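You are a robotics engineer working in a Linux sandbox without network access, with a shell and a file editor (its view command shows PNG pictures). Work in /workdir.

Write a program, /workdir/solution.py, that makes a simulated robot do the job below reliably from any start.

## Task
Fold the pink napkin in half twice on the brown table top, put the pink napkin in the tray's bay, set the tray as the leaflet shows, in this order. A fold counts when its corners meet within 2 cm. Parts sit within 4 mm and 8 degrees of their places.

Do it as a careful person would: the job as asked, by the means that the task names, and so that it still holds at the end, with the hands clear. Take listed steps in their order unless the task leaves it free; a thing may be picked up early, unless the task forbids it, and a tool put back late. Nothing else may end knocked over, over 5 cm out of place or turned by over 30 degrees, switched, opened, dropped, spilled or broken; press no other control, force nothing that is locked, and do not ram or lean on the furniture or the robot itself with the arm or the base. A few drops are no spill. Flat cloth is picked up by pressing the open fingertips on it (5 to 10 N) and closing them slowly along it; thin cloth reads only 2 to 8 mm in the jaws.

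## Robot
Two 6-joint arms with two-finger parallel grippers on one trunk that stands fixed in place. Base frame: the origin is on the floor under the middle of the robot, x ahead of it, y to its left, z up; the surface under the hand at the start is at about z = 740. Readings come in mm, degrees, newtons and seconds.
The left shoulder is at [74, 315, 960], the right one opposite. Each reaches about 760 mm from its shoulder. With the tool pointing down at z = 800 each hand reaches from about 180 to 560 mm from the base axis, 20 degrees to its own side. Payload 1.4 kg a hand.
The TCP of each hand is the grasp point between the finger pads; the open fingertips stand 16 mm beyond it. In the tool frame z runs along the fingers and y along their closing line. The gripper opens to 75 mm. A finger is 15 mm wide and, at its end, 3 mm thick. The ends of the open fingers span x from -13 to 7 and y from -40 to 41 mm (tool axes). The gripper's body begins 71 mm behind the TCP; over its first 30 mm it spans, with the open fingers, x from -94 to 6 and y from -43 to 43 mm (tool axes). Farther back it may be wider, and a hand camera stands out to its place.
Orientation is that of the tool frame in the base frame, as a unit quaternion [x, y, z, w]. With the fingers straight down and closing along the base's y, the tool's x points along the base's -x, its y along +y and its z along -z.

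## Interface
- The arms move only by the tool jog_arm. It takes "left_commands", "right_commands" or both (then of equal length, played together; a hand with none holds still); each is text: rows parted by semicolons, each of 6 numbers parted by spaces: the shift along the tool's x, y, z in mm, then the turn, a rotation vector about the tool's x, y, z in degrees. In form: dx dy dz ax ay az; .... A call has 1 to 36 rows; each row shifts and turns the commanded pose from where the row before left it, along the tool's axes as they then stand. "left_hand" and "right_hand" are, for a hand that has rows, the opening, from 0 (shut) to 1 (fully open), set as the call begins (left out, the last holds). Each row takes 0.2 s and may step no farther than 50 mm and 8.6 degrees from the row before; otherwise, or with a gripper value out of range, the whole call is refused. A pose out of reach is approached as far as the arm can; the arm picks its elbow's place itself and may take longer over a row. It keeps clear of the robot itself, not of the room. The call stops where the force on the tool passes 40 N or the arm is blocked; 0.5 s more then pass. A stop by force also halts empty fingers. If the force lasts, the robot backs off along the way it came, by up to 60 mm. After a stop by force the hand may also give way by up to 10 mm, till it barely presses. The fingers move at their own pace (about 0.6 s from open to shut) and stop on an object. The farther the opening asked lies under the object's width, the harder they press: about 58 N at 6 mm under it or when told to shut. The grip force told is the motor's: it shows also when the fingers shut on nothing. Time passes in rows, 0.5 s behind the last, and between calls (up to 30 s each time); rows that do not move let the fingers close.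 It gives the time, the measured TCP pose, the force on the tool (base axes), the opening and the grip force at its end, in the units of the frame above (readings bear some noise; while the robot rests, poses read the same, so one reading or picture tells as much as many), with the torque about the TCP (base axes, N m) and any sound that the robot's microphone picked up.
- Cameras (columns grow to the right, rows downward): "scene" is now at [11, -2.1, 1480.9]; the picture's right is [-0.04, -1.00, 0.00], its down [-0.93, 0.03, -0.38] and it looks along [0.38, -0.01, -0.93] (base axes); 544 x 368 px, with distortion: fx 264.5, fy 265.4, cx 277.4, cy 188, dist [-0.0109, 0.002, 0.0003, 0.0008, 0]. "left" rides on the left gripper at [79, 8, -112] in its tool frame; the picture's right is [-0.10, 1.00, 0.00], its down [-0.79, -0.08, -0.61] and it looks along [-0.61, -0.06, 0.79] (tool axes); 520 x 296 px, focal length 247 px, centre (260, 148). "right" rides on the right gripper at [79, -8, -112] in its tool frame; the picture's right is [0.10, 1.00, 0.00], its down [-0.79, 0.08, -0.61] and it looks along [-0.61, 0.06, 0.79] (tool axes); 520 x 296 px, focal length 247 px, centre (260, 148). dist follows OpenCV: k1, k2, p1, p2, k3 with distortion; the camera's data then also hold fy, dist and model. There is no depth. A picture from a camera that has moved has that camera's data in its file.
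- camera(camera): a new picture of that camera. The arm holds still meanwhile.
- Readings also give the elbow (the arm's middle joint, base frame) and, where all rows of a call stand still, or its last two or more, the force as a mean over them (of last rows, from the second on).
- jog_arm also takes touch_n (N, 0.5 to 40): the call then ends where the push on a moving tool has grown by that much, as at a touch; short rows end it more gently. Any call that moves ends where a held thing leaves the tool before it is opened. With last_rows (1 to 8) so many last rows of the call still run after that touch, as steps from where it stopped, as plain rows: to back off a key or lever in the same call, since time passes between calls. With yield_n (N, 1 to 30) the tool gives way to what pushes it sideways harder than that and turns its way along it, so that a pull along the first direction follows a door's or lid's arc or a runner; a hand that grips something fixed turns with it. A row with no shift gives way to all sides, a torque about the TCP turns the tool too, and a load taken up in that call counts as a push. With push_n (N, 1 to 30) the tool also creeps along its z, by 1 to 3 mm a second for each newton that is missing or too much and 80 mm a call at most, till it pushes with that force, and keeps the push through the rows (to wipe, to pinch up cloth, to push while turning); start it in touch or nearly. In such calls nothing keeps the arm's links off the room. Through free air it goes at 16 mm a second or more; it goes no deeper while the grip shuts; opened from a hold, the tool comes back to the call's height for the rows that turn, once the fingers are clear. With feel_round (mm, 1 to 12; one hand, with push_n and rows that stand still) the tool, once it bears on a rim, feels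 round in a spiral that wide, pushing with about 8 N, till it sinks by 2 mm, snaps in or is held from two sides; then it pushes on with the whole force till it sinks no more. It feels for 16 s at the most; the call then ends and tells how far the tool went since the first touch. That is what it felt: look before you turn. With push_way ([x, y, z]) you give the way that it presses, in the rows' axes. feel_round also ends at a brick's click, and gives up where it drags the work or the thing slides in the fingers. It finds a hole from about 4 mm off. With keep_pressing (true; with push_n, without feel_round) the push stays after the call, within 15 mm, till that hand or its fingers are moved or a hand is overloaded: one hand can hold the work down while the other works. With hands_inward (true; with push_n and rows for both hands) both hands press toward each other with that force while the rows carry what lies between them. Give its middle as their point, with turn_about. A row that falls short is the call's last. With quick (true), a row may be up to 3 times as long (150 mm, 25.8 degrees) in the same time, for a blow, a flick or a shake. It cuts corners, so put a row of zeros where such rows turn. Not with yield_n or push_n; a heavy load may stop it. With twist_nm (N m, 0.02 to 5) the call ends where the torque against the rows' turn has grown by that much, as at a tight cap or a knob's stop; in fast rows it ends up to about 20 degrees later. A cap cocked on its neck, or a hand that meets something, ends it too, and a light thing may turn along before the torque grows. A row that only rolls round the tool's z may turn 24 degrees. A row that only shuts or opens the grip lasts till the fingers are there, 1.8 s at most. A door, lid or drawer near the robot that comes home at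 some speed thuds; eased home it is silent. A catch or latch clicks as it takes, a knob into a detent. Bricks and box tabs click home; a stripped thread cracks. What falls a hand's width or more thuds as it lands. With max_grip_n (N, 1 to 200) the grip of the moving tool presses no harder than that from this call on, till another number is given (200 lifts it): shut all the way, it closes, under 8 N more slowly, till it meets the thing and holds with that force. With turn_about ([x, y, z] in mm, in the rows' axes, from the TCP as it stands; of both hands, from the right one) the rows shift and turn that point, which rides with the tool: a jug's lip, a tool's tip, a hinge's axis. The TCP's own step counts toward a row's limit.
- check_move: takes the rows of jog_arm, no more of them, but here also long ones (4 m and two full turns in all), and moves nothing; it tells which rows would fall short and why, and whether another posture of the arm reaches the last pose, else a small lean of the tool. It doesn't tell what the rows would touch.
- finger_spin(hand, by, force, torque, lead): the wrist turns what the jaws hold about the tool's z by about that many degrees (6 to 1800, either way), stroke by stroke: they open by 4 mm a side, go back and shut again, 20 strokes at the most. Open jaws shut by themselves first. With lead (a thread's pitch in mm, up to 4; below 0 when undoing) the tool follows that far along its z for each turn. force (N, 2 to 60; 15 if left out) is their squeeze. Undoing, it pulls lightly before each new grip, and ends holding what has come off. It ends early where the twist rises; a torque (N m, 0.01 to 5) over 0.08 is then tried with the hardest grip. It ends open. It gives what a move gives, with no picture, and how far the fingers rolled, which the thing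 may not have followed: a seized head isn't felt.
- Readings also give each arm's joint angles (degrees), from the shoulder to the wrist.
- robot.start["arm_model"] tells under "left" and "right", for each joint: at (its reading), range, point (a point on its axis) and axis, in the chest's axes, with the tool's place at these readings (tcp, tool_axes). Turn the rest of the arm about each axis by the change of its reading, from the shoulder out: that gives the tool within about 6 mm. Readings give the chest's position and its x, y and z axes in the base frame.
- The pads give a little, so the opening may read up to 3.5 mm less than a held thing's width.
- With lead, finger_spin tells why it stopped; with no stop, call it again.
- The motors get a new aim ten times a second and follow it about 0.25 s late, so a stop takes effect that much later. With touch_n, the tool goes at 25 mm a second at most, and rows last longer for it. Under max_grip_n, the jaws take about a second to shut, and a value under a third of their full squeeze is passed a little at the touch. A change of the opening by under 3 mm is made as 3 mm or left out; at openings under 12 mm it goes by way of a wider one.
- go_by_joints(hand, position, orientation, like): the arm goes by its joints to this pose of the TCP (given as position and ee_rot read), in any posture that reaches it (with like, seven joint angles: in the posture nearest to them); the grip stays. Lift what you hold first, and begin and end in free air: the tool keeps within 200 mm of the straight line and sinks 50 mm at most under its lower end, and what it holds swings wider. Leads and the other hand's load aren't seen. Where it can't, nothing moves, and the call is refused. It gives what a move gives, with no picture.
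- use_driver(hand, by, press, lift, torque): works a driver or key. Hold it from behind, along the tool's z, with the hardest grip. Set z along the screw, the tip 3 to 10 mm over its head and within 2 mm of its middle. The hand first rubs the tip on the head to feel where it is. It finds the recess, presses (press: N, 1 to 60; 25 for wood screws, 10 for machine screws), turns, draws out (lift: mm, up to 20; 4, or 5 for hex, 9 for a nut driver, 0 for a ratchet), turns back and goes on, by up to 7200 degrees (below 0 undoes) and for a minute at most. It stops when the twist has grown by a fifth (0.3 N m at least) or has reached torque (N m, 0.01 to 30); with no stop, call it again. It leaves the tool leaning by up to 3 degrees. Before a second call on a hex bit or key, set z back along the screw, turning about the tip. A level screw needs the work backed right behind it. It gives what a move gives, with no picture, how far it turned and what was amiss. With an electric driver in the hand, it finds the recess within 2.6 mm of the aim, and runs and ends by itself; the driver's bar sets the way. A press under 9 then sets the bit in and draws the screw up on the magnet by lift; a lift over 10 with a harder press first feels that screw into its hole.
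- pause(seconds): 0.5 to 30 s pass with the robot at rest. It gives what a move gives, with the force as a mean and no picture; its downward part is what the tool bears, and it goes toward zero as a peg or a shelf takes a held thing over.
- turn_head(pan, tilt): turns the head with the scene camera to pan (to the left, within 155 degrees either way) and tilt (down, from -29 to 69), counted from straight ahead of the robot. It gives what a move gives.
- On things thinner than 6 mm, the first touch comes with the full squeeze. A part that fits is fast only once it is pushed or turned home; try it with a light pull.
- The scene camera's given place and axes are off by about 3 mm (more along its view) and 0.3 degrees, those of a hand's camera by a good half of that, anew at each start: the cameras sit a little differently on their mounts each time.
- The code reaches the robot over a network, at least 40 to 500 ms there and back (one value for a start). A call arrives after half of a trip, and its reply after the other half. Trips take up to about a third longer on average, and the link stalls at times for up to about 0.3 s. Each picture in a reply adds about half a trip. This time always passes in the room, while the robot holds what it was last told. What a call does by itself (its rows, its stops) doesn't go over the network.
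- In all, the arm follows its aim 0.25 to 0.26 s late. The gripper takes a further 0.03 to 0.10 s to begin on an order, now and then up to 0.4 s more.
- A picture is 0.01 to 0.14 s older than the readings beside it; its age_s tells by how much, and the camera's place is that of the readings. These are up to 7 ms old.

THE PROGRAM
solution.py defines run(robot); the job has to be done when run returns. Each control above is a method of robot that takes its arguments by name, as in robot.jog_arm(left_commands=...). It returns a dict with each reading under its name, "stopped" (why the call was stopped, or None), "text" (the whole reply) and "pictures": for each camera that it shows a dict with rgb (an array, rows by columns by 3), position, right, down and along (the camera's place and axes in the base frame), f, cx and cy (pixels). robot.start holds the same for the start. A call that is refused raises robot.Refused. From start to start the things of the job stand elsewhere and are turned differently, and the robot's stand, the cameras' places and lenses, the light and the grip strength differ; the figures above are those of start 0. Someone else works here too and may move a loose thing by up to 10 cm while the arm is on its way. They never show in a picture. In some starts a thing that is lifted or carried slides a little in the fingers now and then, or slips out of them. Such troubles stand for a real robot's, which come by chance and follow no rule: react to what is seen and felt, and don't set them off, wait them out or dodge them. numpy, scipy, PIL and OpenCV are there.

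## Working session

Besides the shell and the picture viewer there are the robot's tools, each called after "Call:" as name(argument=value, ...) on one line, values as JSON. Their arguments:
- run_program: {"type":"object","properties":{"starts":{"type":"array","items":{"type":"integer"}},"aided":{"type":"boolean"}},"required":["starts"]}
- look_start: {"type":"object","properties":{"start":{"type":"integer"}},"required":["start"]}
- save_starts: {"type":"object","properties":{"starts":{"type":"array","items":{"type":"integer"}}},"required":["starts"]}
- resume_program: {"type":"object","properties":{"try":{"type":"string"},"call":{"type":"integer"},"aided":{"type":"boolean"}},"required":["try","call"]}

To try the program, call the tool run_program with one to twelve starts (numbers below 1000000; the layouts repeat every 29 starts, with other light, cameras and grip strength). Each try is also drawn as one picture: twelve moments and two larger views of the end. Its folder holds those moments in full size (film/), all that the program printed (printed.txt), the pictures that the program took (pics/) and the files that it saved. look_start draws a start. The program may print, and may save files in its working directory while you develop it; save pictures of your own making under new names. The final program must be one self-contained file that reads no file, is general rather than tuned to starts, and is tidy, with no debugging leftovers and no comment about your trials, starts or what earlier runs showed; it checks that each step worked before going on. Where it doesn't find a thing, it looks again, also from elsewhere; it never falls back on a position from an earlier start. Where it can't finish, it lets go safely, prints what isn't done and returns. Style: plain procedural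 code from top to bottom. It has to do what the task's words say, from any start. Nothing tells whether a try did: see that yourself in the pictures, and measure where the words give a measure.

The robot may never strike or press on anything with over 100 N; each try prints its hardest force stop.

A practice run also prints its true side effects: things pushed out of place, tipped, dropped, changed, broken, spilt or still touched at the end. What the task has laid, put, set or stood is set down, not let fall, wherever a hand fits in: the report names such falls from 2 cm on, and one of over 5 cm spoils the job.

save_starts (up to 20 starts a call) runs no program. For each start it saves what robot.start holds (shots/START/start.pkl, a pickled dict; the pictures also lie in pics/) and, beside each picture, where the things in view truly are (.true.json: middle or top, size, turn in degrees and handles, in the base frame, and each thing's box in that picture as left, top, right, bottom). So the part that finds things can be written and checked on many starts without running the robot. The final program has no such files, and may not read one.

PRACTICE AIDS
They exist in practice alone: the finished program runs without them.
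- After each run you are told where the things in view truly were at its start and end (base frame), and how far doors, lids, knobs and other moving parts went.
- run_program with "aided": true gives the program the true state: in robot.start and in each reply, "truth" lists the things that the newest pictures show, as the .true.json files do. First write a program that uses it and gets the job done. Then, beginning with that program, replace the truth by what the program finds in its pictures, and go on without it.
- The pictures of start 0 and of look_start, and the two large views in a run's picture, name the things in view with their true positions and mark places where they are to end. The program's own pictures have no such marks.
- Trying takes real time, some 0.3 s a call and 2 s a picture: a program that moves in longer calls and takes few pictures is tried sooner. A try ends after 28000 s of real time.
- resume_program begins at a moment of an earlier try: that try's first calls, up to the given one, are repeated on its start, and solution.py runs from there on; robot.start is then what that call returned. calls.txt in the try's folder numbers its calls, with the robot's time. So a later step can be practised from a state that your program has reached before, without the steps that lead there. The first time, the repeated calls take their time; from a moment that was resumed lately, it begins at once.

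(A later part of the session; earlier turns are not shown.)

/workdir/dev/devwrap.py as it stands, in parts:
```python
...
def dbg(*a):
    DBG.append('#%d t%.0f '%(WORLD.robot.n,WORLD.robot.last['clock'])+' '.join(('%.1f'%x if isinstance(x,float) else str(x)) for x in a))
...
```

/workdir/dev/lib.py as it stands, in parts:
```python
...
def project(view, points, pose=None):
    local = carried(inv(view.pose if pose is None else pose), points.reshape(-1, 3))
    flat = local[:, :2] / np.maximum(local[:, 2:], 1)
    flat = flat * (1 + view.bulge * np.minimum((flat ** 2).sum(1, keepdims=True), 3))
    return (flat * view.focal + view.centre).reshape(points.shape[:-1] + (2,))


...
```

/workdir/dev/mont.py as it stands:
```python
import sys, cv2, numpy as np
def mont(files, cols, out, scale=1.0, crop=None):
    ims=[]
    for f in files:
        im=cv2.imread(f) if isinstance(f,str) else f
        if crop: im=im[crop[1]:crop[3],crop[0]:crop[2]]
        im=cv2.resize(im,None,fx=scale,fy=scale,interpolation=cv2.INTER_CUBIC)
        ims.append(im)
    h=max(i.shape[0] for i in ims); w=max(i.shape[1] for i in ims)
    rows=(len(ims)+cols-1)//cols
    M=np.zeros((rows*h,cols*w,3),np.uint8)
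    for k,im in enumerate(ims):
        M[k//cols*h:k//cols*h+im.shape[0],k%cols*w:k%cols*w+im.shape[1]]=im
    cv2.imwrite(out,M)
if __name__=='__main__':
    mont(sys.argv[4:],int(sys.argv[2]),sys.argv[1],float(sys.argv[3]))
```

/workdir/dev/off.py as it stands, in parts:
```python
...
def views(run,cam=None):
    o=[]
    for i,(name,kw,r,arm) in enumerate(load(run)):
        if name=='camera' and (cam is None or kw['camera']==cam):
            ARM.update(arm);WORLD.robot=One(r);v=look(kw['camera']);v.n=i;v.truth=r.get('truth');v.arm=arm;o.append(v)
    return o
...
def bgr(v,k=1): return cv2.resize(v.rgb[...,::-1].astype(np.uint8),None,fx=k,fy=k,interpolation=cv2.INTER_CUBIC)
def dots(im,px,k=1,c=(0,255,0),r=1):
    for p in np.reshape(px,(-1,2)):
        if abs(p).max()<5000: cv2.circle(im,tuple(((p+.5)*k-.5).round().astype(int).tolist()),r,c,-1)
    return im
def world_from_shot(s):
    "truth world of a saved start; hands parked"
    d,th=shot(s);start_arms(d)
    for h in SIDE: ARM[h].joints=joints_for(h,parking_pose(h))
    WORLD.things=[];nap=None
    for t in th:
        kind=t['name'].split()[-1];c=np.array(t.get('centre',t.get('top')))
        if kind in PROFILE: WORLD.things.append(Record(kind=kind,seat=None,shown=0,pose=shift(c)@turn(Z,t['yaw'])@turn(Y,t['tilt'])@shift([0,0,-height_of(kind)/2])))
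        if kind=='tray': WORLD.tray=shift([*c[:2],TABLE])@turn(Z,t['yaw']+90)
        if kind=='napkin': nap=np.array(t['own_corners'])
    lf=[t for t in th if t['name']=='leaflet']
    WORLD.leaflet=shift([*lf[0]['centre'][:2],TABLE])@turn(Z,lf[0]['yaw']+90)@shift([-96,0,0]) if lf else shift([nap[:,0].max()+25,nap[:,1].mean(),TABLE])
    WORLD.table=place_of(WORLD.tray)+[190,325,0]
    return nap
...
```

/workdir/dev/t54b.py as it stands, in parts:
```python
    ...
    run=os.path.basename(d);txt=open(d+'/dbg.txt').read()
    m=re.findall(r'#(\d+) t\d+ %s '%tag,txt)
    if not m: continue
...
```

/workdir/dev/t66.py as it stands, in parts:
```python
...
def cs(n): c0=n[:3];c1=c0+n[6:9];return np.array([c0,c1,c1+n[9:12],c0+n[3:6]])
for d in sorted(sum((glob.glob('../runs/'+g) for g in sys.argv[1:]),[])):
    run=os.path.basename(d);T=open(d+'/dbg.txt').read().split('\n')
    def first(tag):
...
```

View /tmp/m.png

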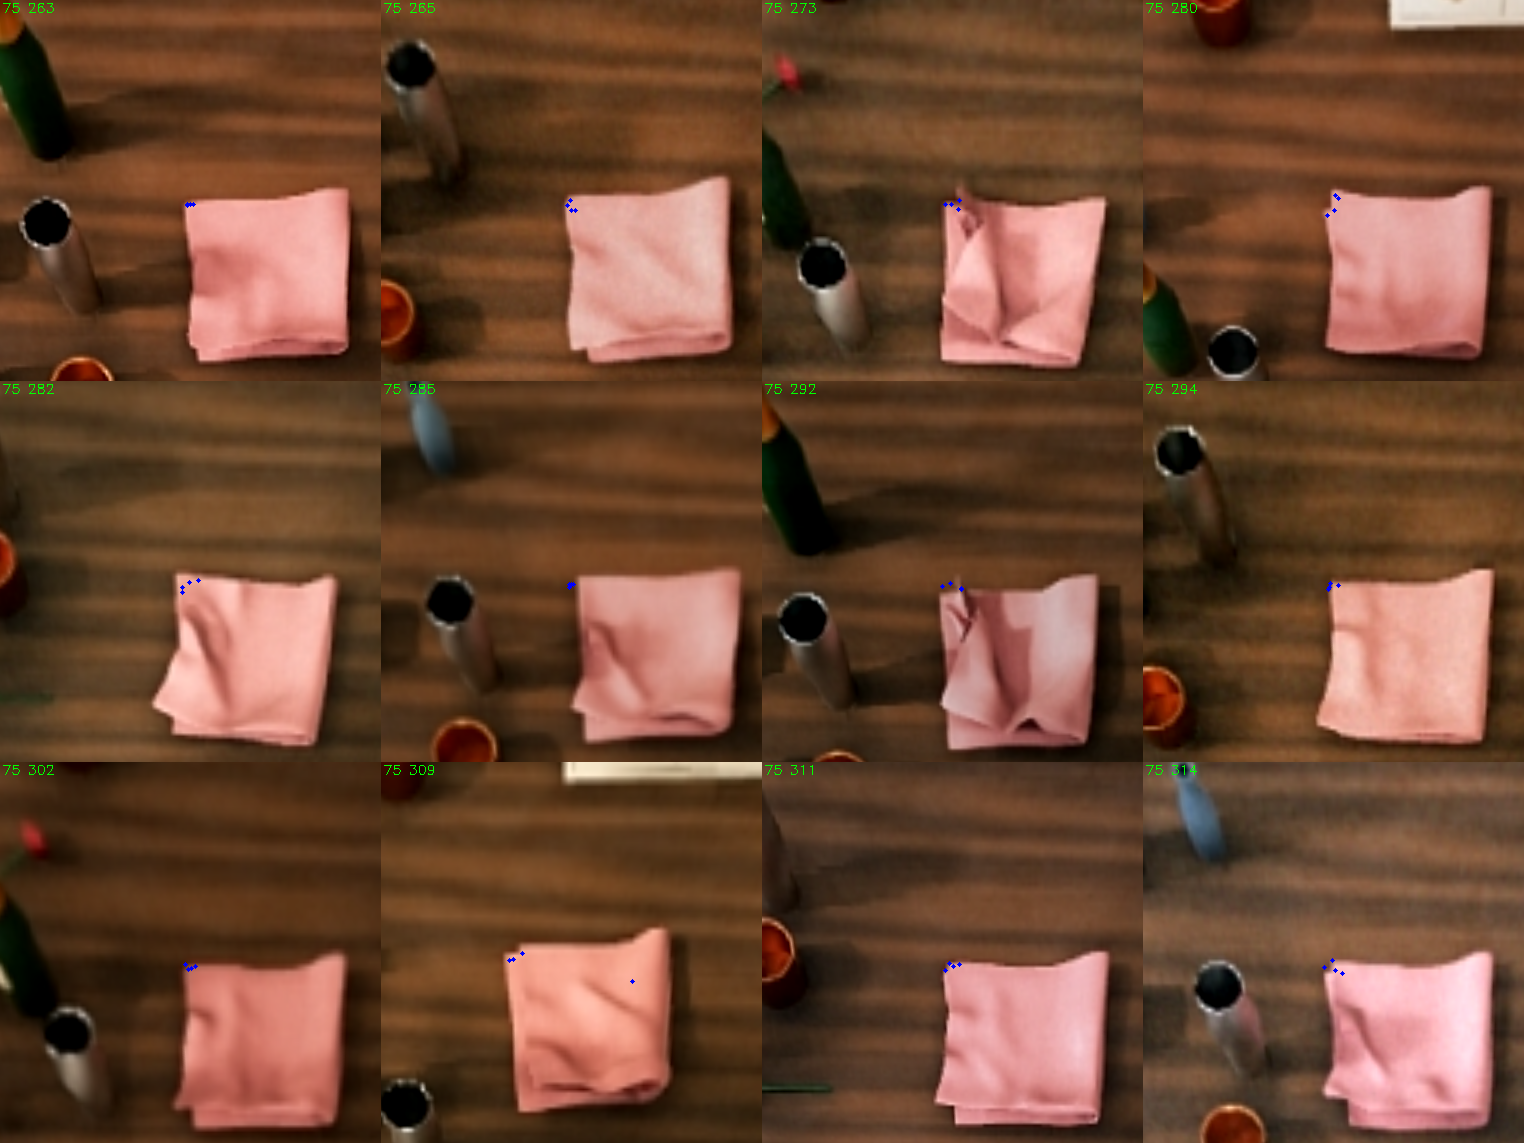

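```bash
cd /workdir/dev; cat > t69.py <<'E'
from off import *
import glob,re,os
# t69.py cols "regex of dbg tag" offset-choice runs... : right-camera pictures just before the line
ims=[]
tags=sys.argv[2].split(',')
for pat in sys.argv[3:]:
  for d in sorted(glob.glob('../runs/'+pat)):
    run=os.path.basename(d);txt=open(d+'/dbg.txt').read();vs=views(run,'right')
    for tag in tags:
        tag,k=tag.split(':')
        m=re.findall(r'#(\d+) t\d+ '+tag,txt)
        if len(m)<=int(k) : ims.append(np.zeros((296,520,3),np.uint8));continue
        v=[v for v in vs if v.n<=int(m[int(k)])][-1]
        im=bgr(v,1)
        if v.truth:
            c=np.array([t for t in v.truth if t['name'].endswith('napkin')][0]['own_corners']);dots(im,project(v,c),1,(255,0,0),2)
        cv2.putText(im,run[1:3]+' '+run[9:]+' '+tag,(2,12),0,.45,(0,255,0),1);ims.append(im)
mont(ims,int(sys.argv[1]),'/tmp/m.png')
E
python3 t69.py 3 "PEEP under:0,end :0,NAP3:0" '075*273' '075*292' '075*309' '075*263' '075*280'
```

```text
(no output)
```

View /tmp/m.png

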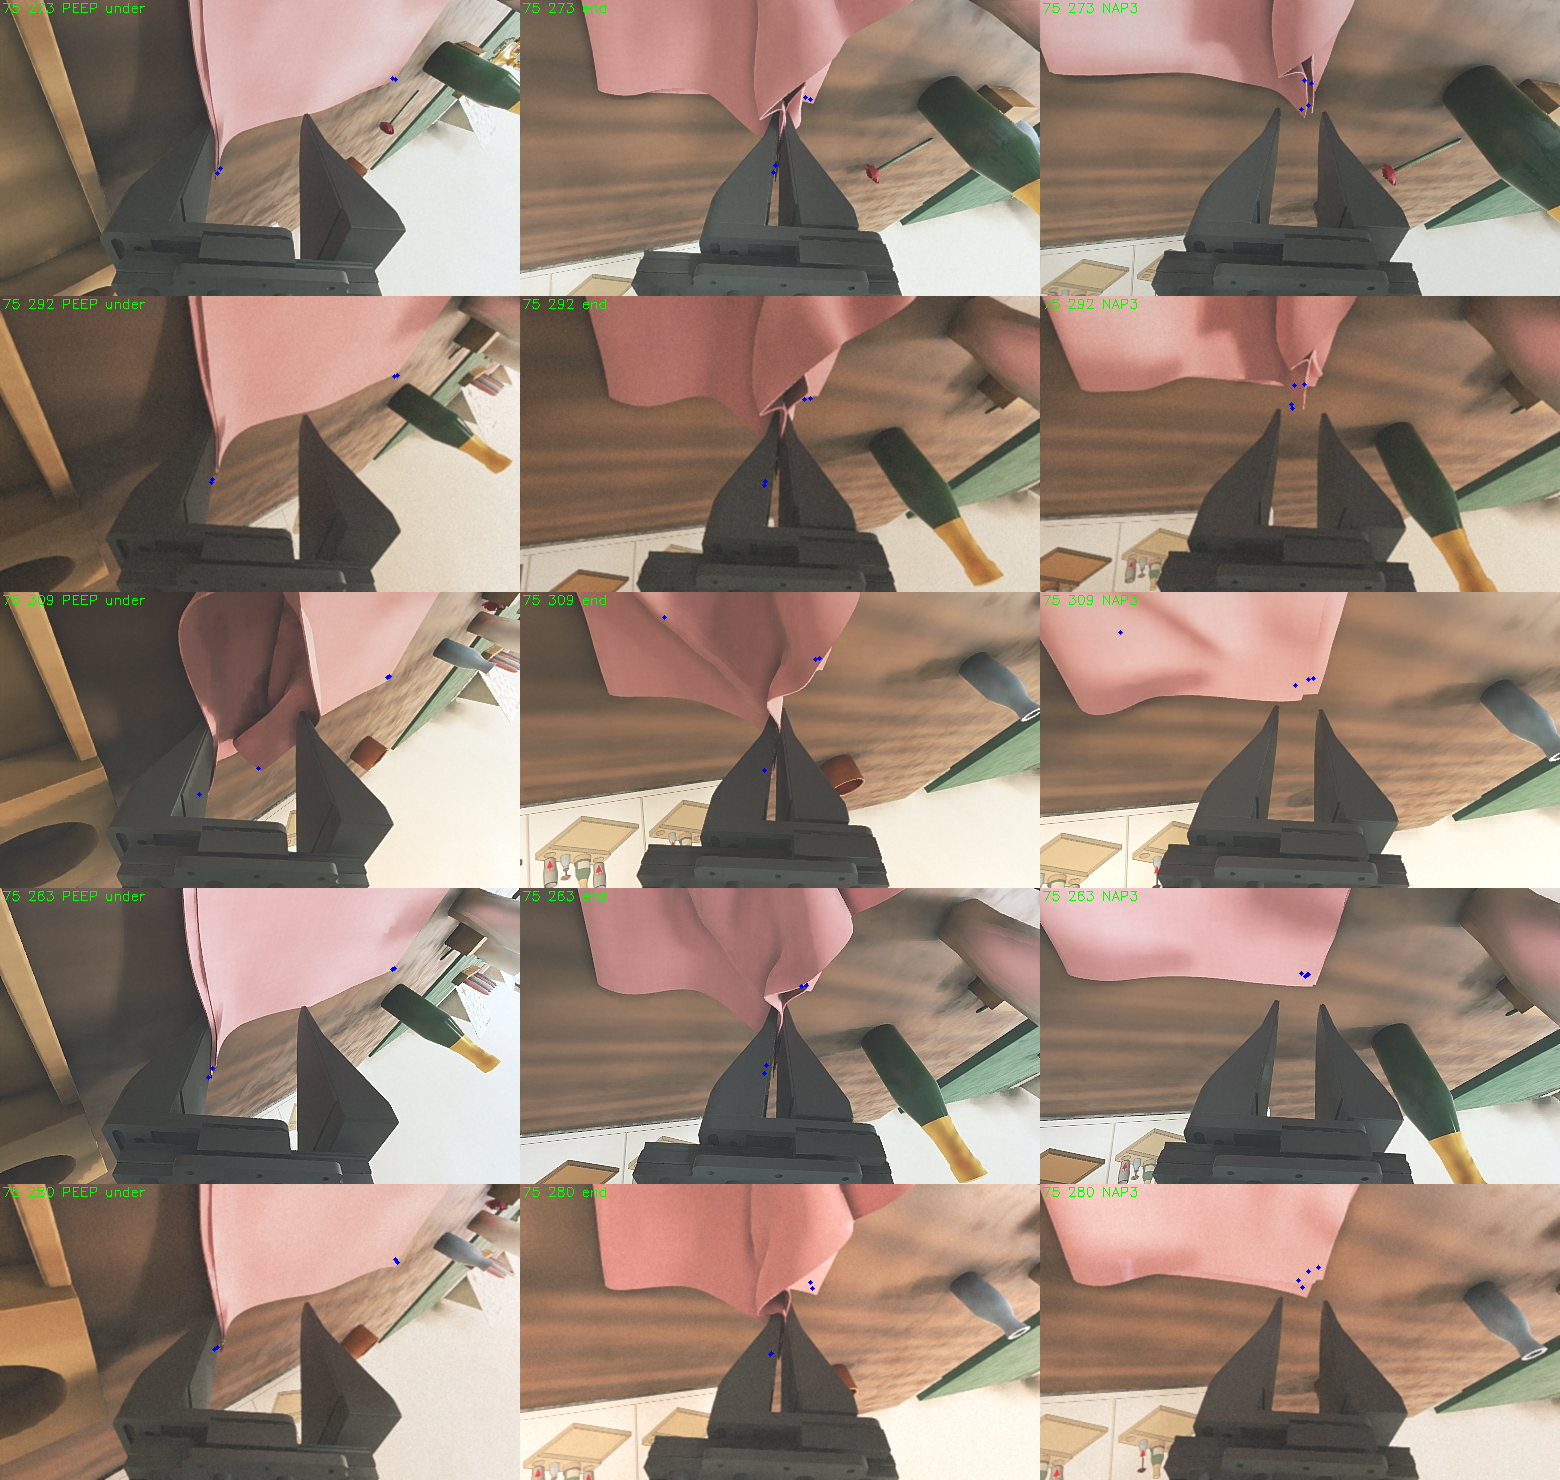

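```bash
cd /workdir/dev; cat > t70.py <<'E'
import glob,re,sys,numpy as np
def nums(s): return np.array([float(x) for x in re.findall(r'-?\d+\.?\d*',re.sub(r'c\d(-c\d)?','',s))])
print('run    | var | holds L y, R x y | w | end-guess | tipsR tipsL | landed c1 | NAP3 x, y, z  MAX top')
for d in sorted(sum((glob.glob('../runs/'+g) for g in sys.argv[1:]),[])):
    L=[l.split(' ',2)[2] for l in open(d+'/dbg.txt').read().split('\n') if l.count(' ')>2]
    e=[i for i,l in enumerate(L) if l.startswith('NAP3')]
    if not e: continue
    def last(tag):
        c=[l for l in L[:e[0]+1] if l.startswith(tag+' ')];return c[-1][len(tag):] if c else ''
    n2=nums(last('NAP2'))
    if len(n2)>12 and max(abs(n2[3]),abs(n2[9]))>8: continue
    n3=nums(last('NAP3'));en=last('end');t=nums(last('tips'));la=nums(last('landed'));h=nums(en.split('holds')[-1]) if 'holds' in en else np.zeros(4)
    eg=nums(en.split(' c [')[0]);eg=(eg[:2]-eg[3:5]) if len(eg)>=5 else [99,99]
    if len(t)<6: t=np.zeros(6)
    o='%s %3s|%s|%2d %3d %2d|%.1f %.1f|%3d %3d|%3d %3d %2d %4d %3d %2d|'%(d[9:11],d[17:],last('VAR'),h[1],h[2],h[3],*la[-2:],*eg,*t[:6])
    if len(n3)>17: o+='%3d %3d %2d| x %3d %3d  y %3d %3d %3d z %2d | %2d t%d %s'%(la[4],la[8],la[12],n3[4],n3[5],n3[8],n3[9],n3[10],max(n3[12:14]),n3[15],n3[16],'!!' if n3[15]>19 else '')
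    else: o+=' SPLIT'
    print(o)
E
python3 t70.py '06[5-9]*' '07[0-5]*'; ls -t x*.py | head -20; cat x33.py | head -60
```

```text
run    | var | holds L y, R x y | w | end-guess | tipsR tipsL | landed c1 | NAP3 x, y, z  MAX top
66 116||31 123 24|2.0 2.0| 99  99|  0   0  0    0   0  0| -3 -28 33| x   0   3  y  14   7  -8 z  2 | 22 t26 !!
66 119||31 124 26|1.9 1.9| 99  99|  0   0  0    0   0  0|-10 -32 39| x  -9  -4  y  13   8  -7 z  8 | 21 t24 !!
66 135||29 125 28|1.9 2.2| 99  99|  0   0  0    0   0  0| -7  72 78| x -13 -11  y -17 -22  -7 z  1 | 24 t52 !!
66 138||32 124 24|1.9 1.9| 99  99|  0   0  0    0   0  0|  8 -23 35| x  -8  -2  y  45  34 -10 z  0 | 55 t21 !!
67 116||32 123 24|2.0 2.0| 99  99|-32 -26 11 -138 -31 26| -6 -28 32| x -29 -13  y  13   5  -8 z  0 | 33 t29 !!
68 145||30 126 26|1.9 2.0| 99  99|-21 -37 11 -118 -47 29| -1 -38 34| x  -6  -4  y -35 -33  -7 z 40 | 52 t42 !!
68 152||30 125 25|1.9 2.1| 99  99|-26 -39 16 -125 -44 28|  4 -45 37| x  10  12  y  -7 -12  -8 z  2 | 17 t27 
68 155||30 126 26|1.9 1.9| 99  99|-19 -45 12 -129 -60 17| 18 -50 34| x  15  13  y -21 -26  -7 z 23 | 36 t26 !!
68 159||33 133 21|1.8 1.9| 99  99|-28 -21 13 -137 -32 22| -6 -25 22| x  -3   3  y  -5  -6  -5 z 27 | 31 t33 !!
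68 164||29 134 19|1.8 2.2| 99  99|-23 -54 42 -135 -69 40|-10 -58 58| x  -6  -8  y  -9 -15  -5 z  2 | 17 t36 
68 167||30 122 26|2.0 2.0| 99  99|-31 -32  9 -123 -40 26| -3 -38 38| x  -1  -1  y   2   0 -10 z  5 | 12 t29 
68 171||29 126 25|2.0 2.0| 99  99|-34 -33 16 -134 -46 26| -6 -37 33| x  -4  -2  y -12 -14  -5 z 27 | 30 t40 !!
68 173||27 134 19|1.9 1.9| 99  99|-18 -36 12 -128 -60 27| -2 -30 28| x  -8  -3  y   5   3  -4 z  3 | 13 t27 
69   0||30 -34 29|1.8 2.2| -4  -6|-29 -52 10 -116 -65 24|  2 -60 40| x   7   3  y -22 -18  -8 z  2 | 23 t31 !!
69  12||26 -28 28|1.8 2.1| -5 -10|-17 -43 11 -120 -56 21|  1 -48 33| x   8  13  y -52 -54  -5 z 26 | 61 t39 !!
69 146||30 -29 26|1.6 2.2| -5  -4|-26 -37  9 -123 -52 25| 15 -35 28| x   9  12  y  -4 -10  -7 z  1 | 15 t29 
69 148||28 -31 27|2.0 2.0| -1  -8|-32 -41 10 -130 -47 23|-10 -45 38| x  -1  -1  y  -3  -6  -6 z  2 |  6 t30 
69 150||29 -23 31|1.8 1.9|  4  -1| -6 -35 11 -118 -51 21| 13 -39 34| x  10  12  y  -4  -8  -6 z -1 | 15 t27 
69 155||31 -32 29|1.9 1.9| -4  -2|-35 -35 11 -130 -48 23| -8 -42 35| x  -8 -10  y  -9 -13  -3 z 21 | 26 t33 !!
69 164||28 -30 30|1.8 2.2|  7  -3|-21 -42 11 -120 -55 19|  0 -45 35| x  -1  -1  y  -8 -12  -6 z  7 | 13 t29 
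69  18||33 -29 28|1.9 2.1|  8  -3|-13 -66 13 -115 -77 25| 12 -69 31| x  14  20  y -72 -76 -16 z 28 | 83 t41 !!
69   2||31 -28 28|1.8 2.0|  0  -4|-24 -46 13 -120 -60 26| -1 -52 35| x   3   2  y -47 -47  -6 z 33 | 57 t36 !!
69  20||30 -30 30|1.8 2.0| -5  -8|-19 -60 10 -120 -79 27| -2 -60 34| x   1  -1  y -19 -19  -5 z 11 | 22 t35 !!
69   4||32 -29 26|1.7 2.0| -3 -10|-29 -58 15 -124 -68 27| -2 -55 35| x   5   7  y -18 -17  -6 z  0 | 18 t26 
70 180||33 -29 29|2.0 2.1| -7  -4|-29 -38 13 -122 -65 27| -6 -42 33| x -12  -7  y  -6  -5  -8 z  2 | 13 t27 
70 181||30 -30 30|2.0 2.0| 19 -15| -3 -50 13 -103 -71 25| 12 -54 34| x  20  24  y -18 -22  -8 z -1 | 32 t40 !!
70 182||33 -30 27|1.9 2.1|  1  -9|-32 -32 13 -126 -55 24| -4 -36 35| x   6   5  y  -1  -4  -5 z  1 |  6 t38 
70 185||30 -25 31|1.8 2.0| -3  -8|-21 -41  9 -126 -60 25|-12 -42 34| x   0  -2  y  -3  -6  -7 z  2 |  7 t26 
70 187||33 -29 30|1.8 2.1| -3   3|-28 -23 12 -120 -42 24| -6 -31 32| x   0   1  y   8   4  -6 z  4 | 14 t23 
70 190||34 -27 29|1.9 2.0| -5   5|-22 -33 14 -128 -56 28| -4 -38 32| x  -6  -3  y   0  -4  -6 z  4 | 10 t27 
70 191||29 -30 30|1.9 2.2| -5   1|-14 -30 12 -113 -48 24| -5 -35 31| x  -8   2  y   2   4  -6 z  4 | 13 t36 
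70 195||28 -29 28|1.8 2.0|  1  42|-17 -58 32 -105 -76 46|  5 -59 58| x   6  21  y -11 -24 -15 z 29 | 42 t32 !!
74 203||31 -32 29|2.0 2.0| -2   3|-25 -23  7 -118 -42 20| -3 -35 36| x   4   4  y   7   4  -9 z  1 | 16 t37 
74 206||31 -29 28|1.7 2.0|-10  -4|-27 -37 11 -124 -55 24| -5 -40 39| x   5   5  y   0  -3  -7 z  3 |  9 t26 
74 213||28 -29 30|1.8 1.9|  7 -10|-15 -36 11 -119 -53 23| -4 -42 35| x   1   7  y  -2  -7  -7 z  1 |  9 t38 
74 215||33 -28 27|1.9 1.9|  5   0|-27 -29 12 -126 -54 26| -1 -32 29| x  -8  -3  y  -2   0  -6 z  1 | 10 t27 
74 218||27 -30 29|1.8 2.0|  3  -5| -5 -44 10 -103 -60 26|  6 -49 34| x  15  13  y -10 -13  -8 z  0 | 18 t23 
74 225||29 -28 30|1.9 1.9| -3   0|-29 -42 11 -121 -70 25| -2 -39 39| x   4   3  y   0  -5  -5 z  7 |  9 t24 
74 226||29 -27 30|1.8 2.0|  7 -13|-17 -33 11 -111 -50 23|  6 -35 34| x   8  13  y   0   0  -8 z  0 | 13 t25 
75 263||24 -28 29|1.9 1.9|  4  -1|-24 -29 12 -122 -53 27| -5 -37 36| x  -1   0  y   0  -3  -6 z  3 |  6 t26 
75 265||31 -27 26|1.5 2.3| -2   3|-22 -26 11 -121 -52 25|  9 -19 26| x   5  10  y   4   1  -4 z  1 | 11 t27 
75 273||30 -30 29|1.9 2.2|  9   0|-21 -29  9 -116 -50 23| -1 -34 31| x  -5   4  y -13 -14  -6 z 31 | 35 t42 !!
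75 280||32 -32 29|1.9 2.2| 14   1|-38 -24  8 -129 -51 23|-22 -32 31| x -20 -15  y   8   1  -3 z -2 | 21 t27 !!
75 282||34 -28 28|1.8 2.1| -3   2|-22 -21 15 -124 -37 25| -6 -28 32| x -10  -5  y   7   7  -9 z 13 | 22 t33 !!
75 285||27 -29 30|1.8 2.1|  2   1|-20 -42  9 -121 -59 23| -2 -37 30| x   3   3  y   0  -2  -4 z  5 |  7 t34 
75 292||31 -29 29|2.0 2.0| -4   0|-33 -29 11 -129 -54 27| -4 -37 36| x  -3  -2  y -19 -19  -8 z 32 | 37 t41 !!
75 294||32 -29 27|1.8 2.0|  1  -2|-29 -35 13 -120 -54 27| -7 -35 36| x  -6  -4  y   2   1  -8 z  1 | 10 t23 
75 302||31 -28 27|1.8 2.0| -2   1|-28 -25 11 -131 -46 22|  0 -27 28| x  -1   4  y   3   6  -4 z  1 | 10 t28 
75 309||23 -25 25|1.8 1.6| 19  -6| -5 -24 13 -118 -49 24| SPLIT
75 311||35 -28 27|1.9 2.2|  0   5|-26 -24 18 -125 -47 27| -1 -28 32| x  -4   3  y   8   4  -6 z  2 | 15 t26 
75 314||33 -28 25|1.8 2.1|  2   4|-29 -27 14 -122 -57 25| 11 -24 35| x   3  10  y  11   3  -7 z  4 | 19 t27 
x42.py
x41.py
x40.py
x33.py
x32.py
x30.py
x31.py
x27.py
x25.py
x26.py
x23h.py
x24.py
x22h.py
x21.py
x21h.py
x20.py
x19.py
x18.py
x17.py
x16h.py
_release=release;_insert=insert;CY=[0]
def release(step):
    if CY[0]==2: _release(step)
def insert(step,spin):
    global DIP
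    rng=np.random.default_rng(int(WORLD.tray[0,3]*10))
    for CY[0] in range(0 if step.kind not in('rose','bottle') else 1,3):
        DIP=(1.6,2.6,1.6)[CY[0]];dbg('CYCLE',step.kind,DIP)
        _insert(step,spin)
        if CY[0]<2:
            move_load(line(load_pose(),raised(load_pose(),step.rim+22),5));move_tray(shift([*rng.normal(0,2,2),0])@WORLD.tray)
SQUEEZE=60
def body(robot):
    prologue(robot)
    for i in PARTS[layout()]:
        try: set_part(STEPS[i])
        except Mishap as m: dbg('FAILED',STEPS[i].kind,m);free_hands()
        checkpoint('p%d'%(i+1))
```

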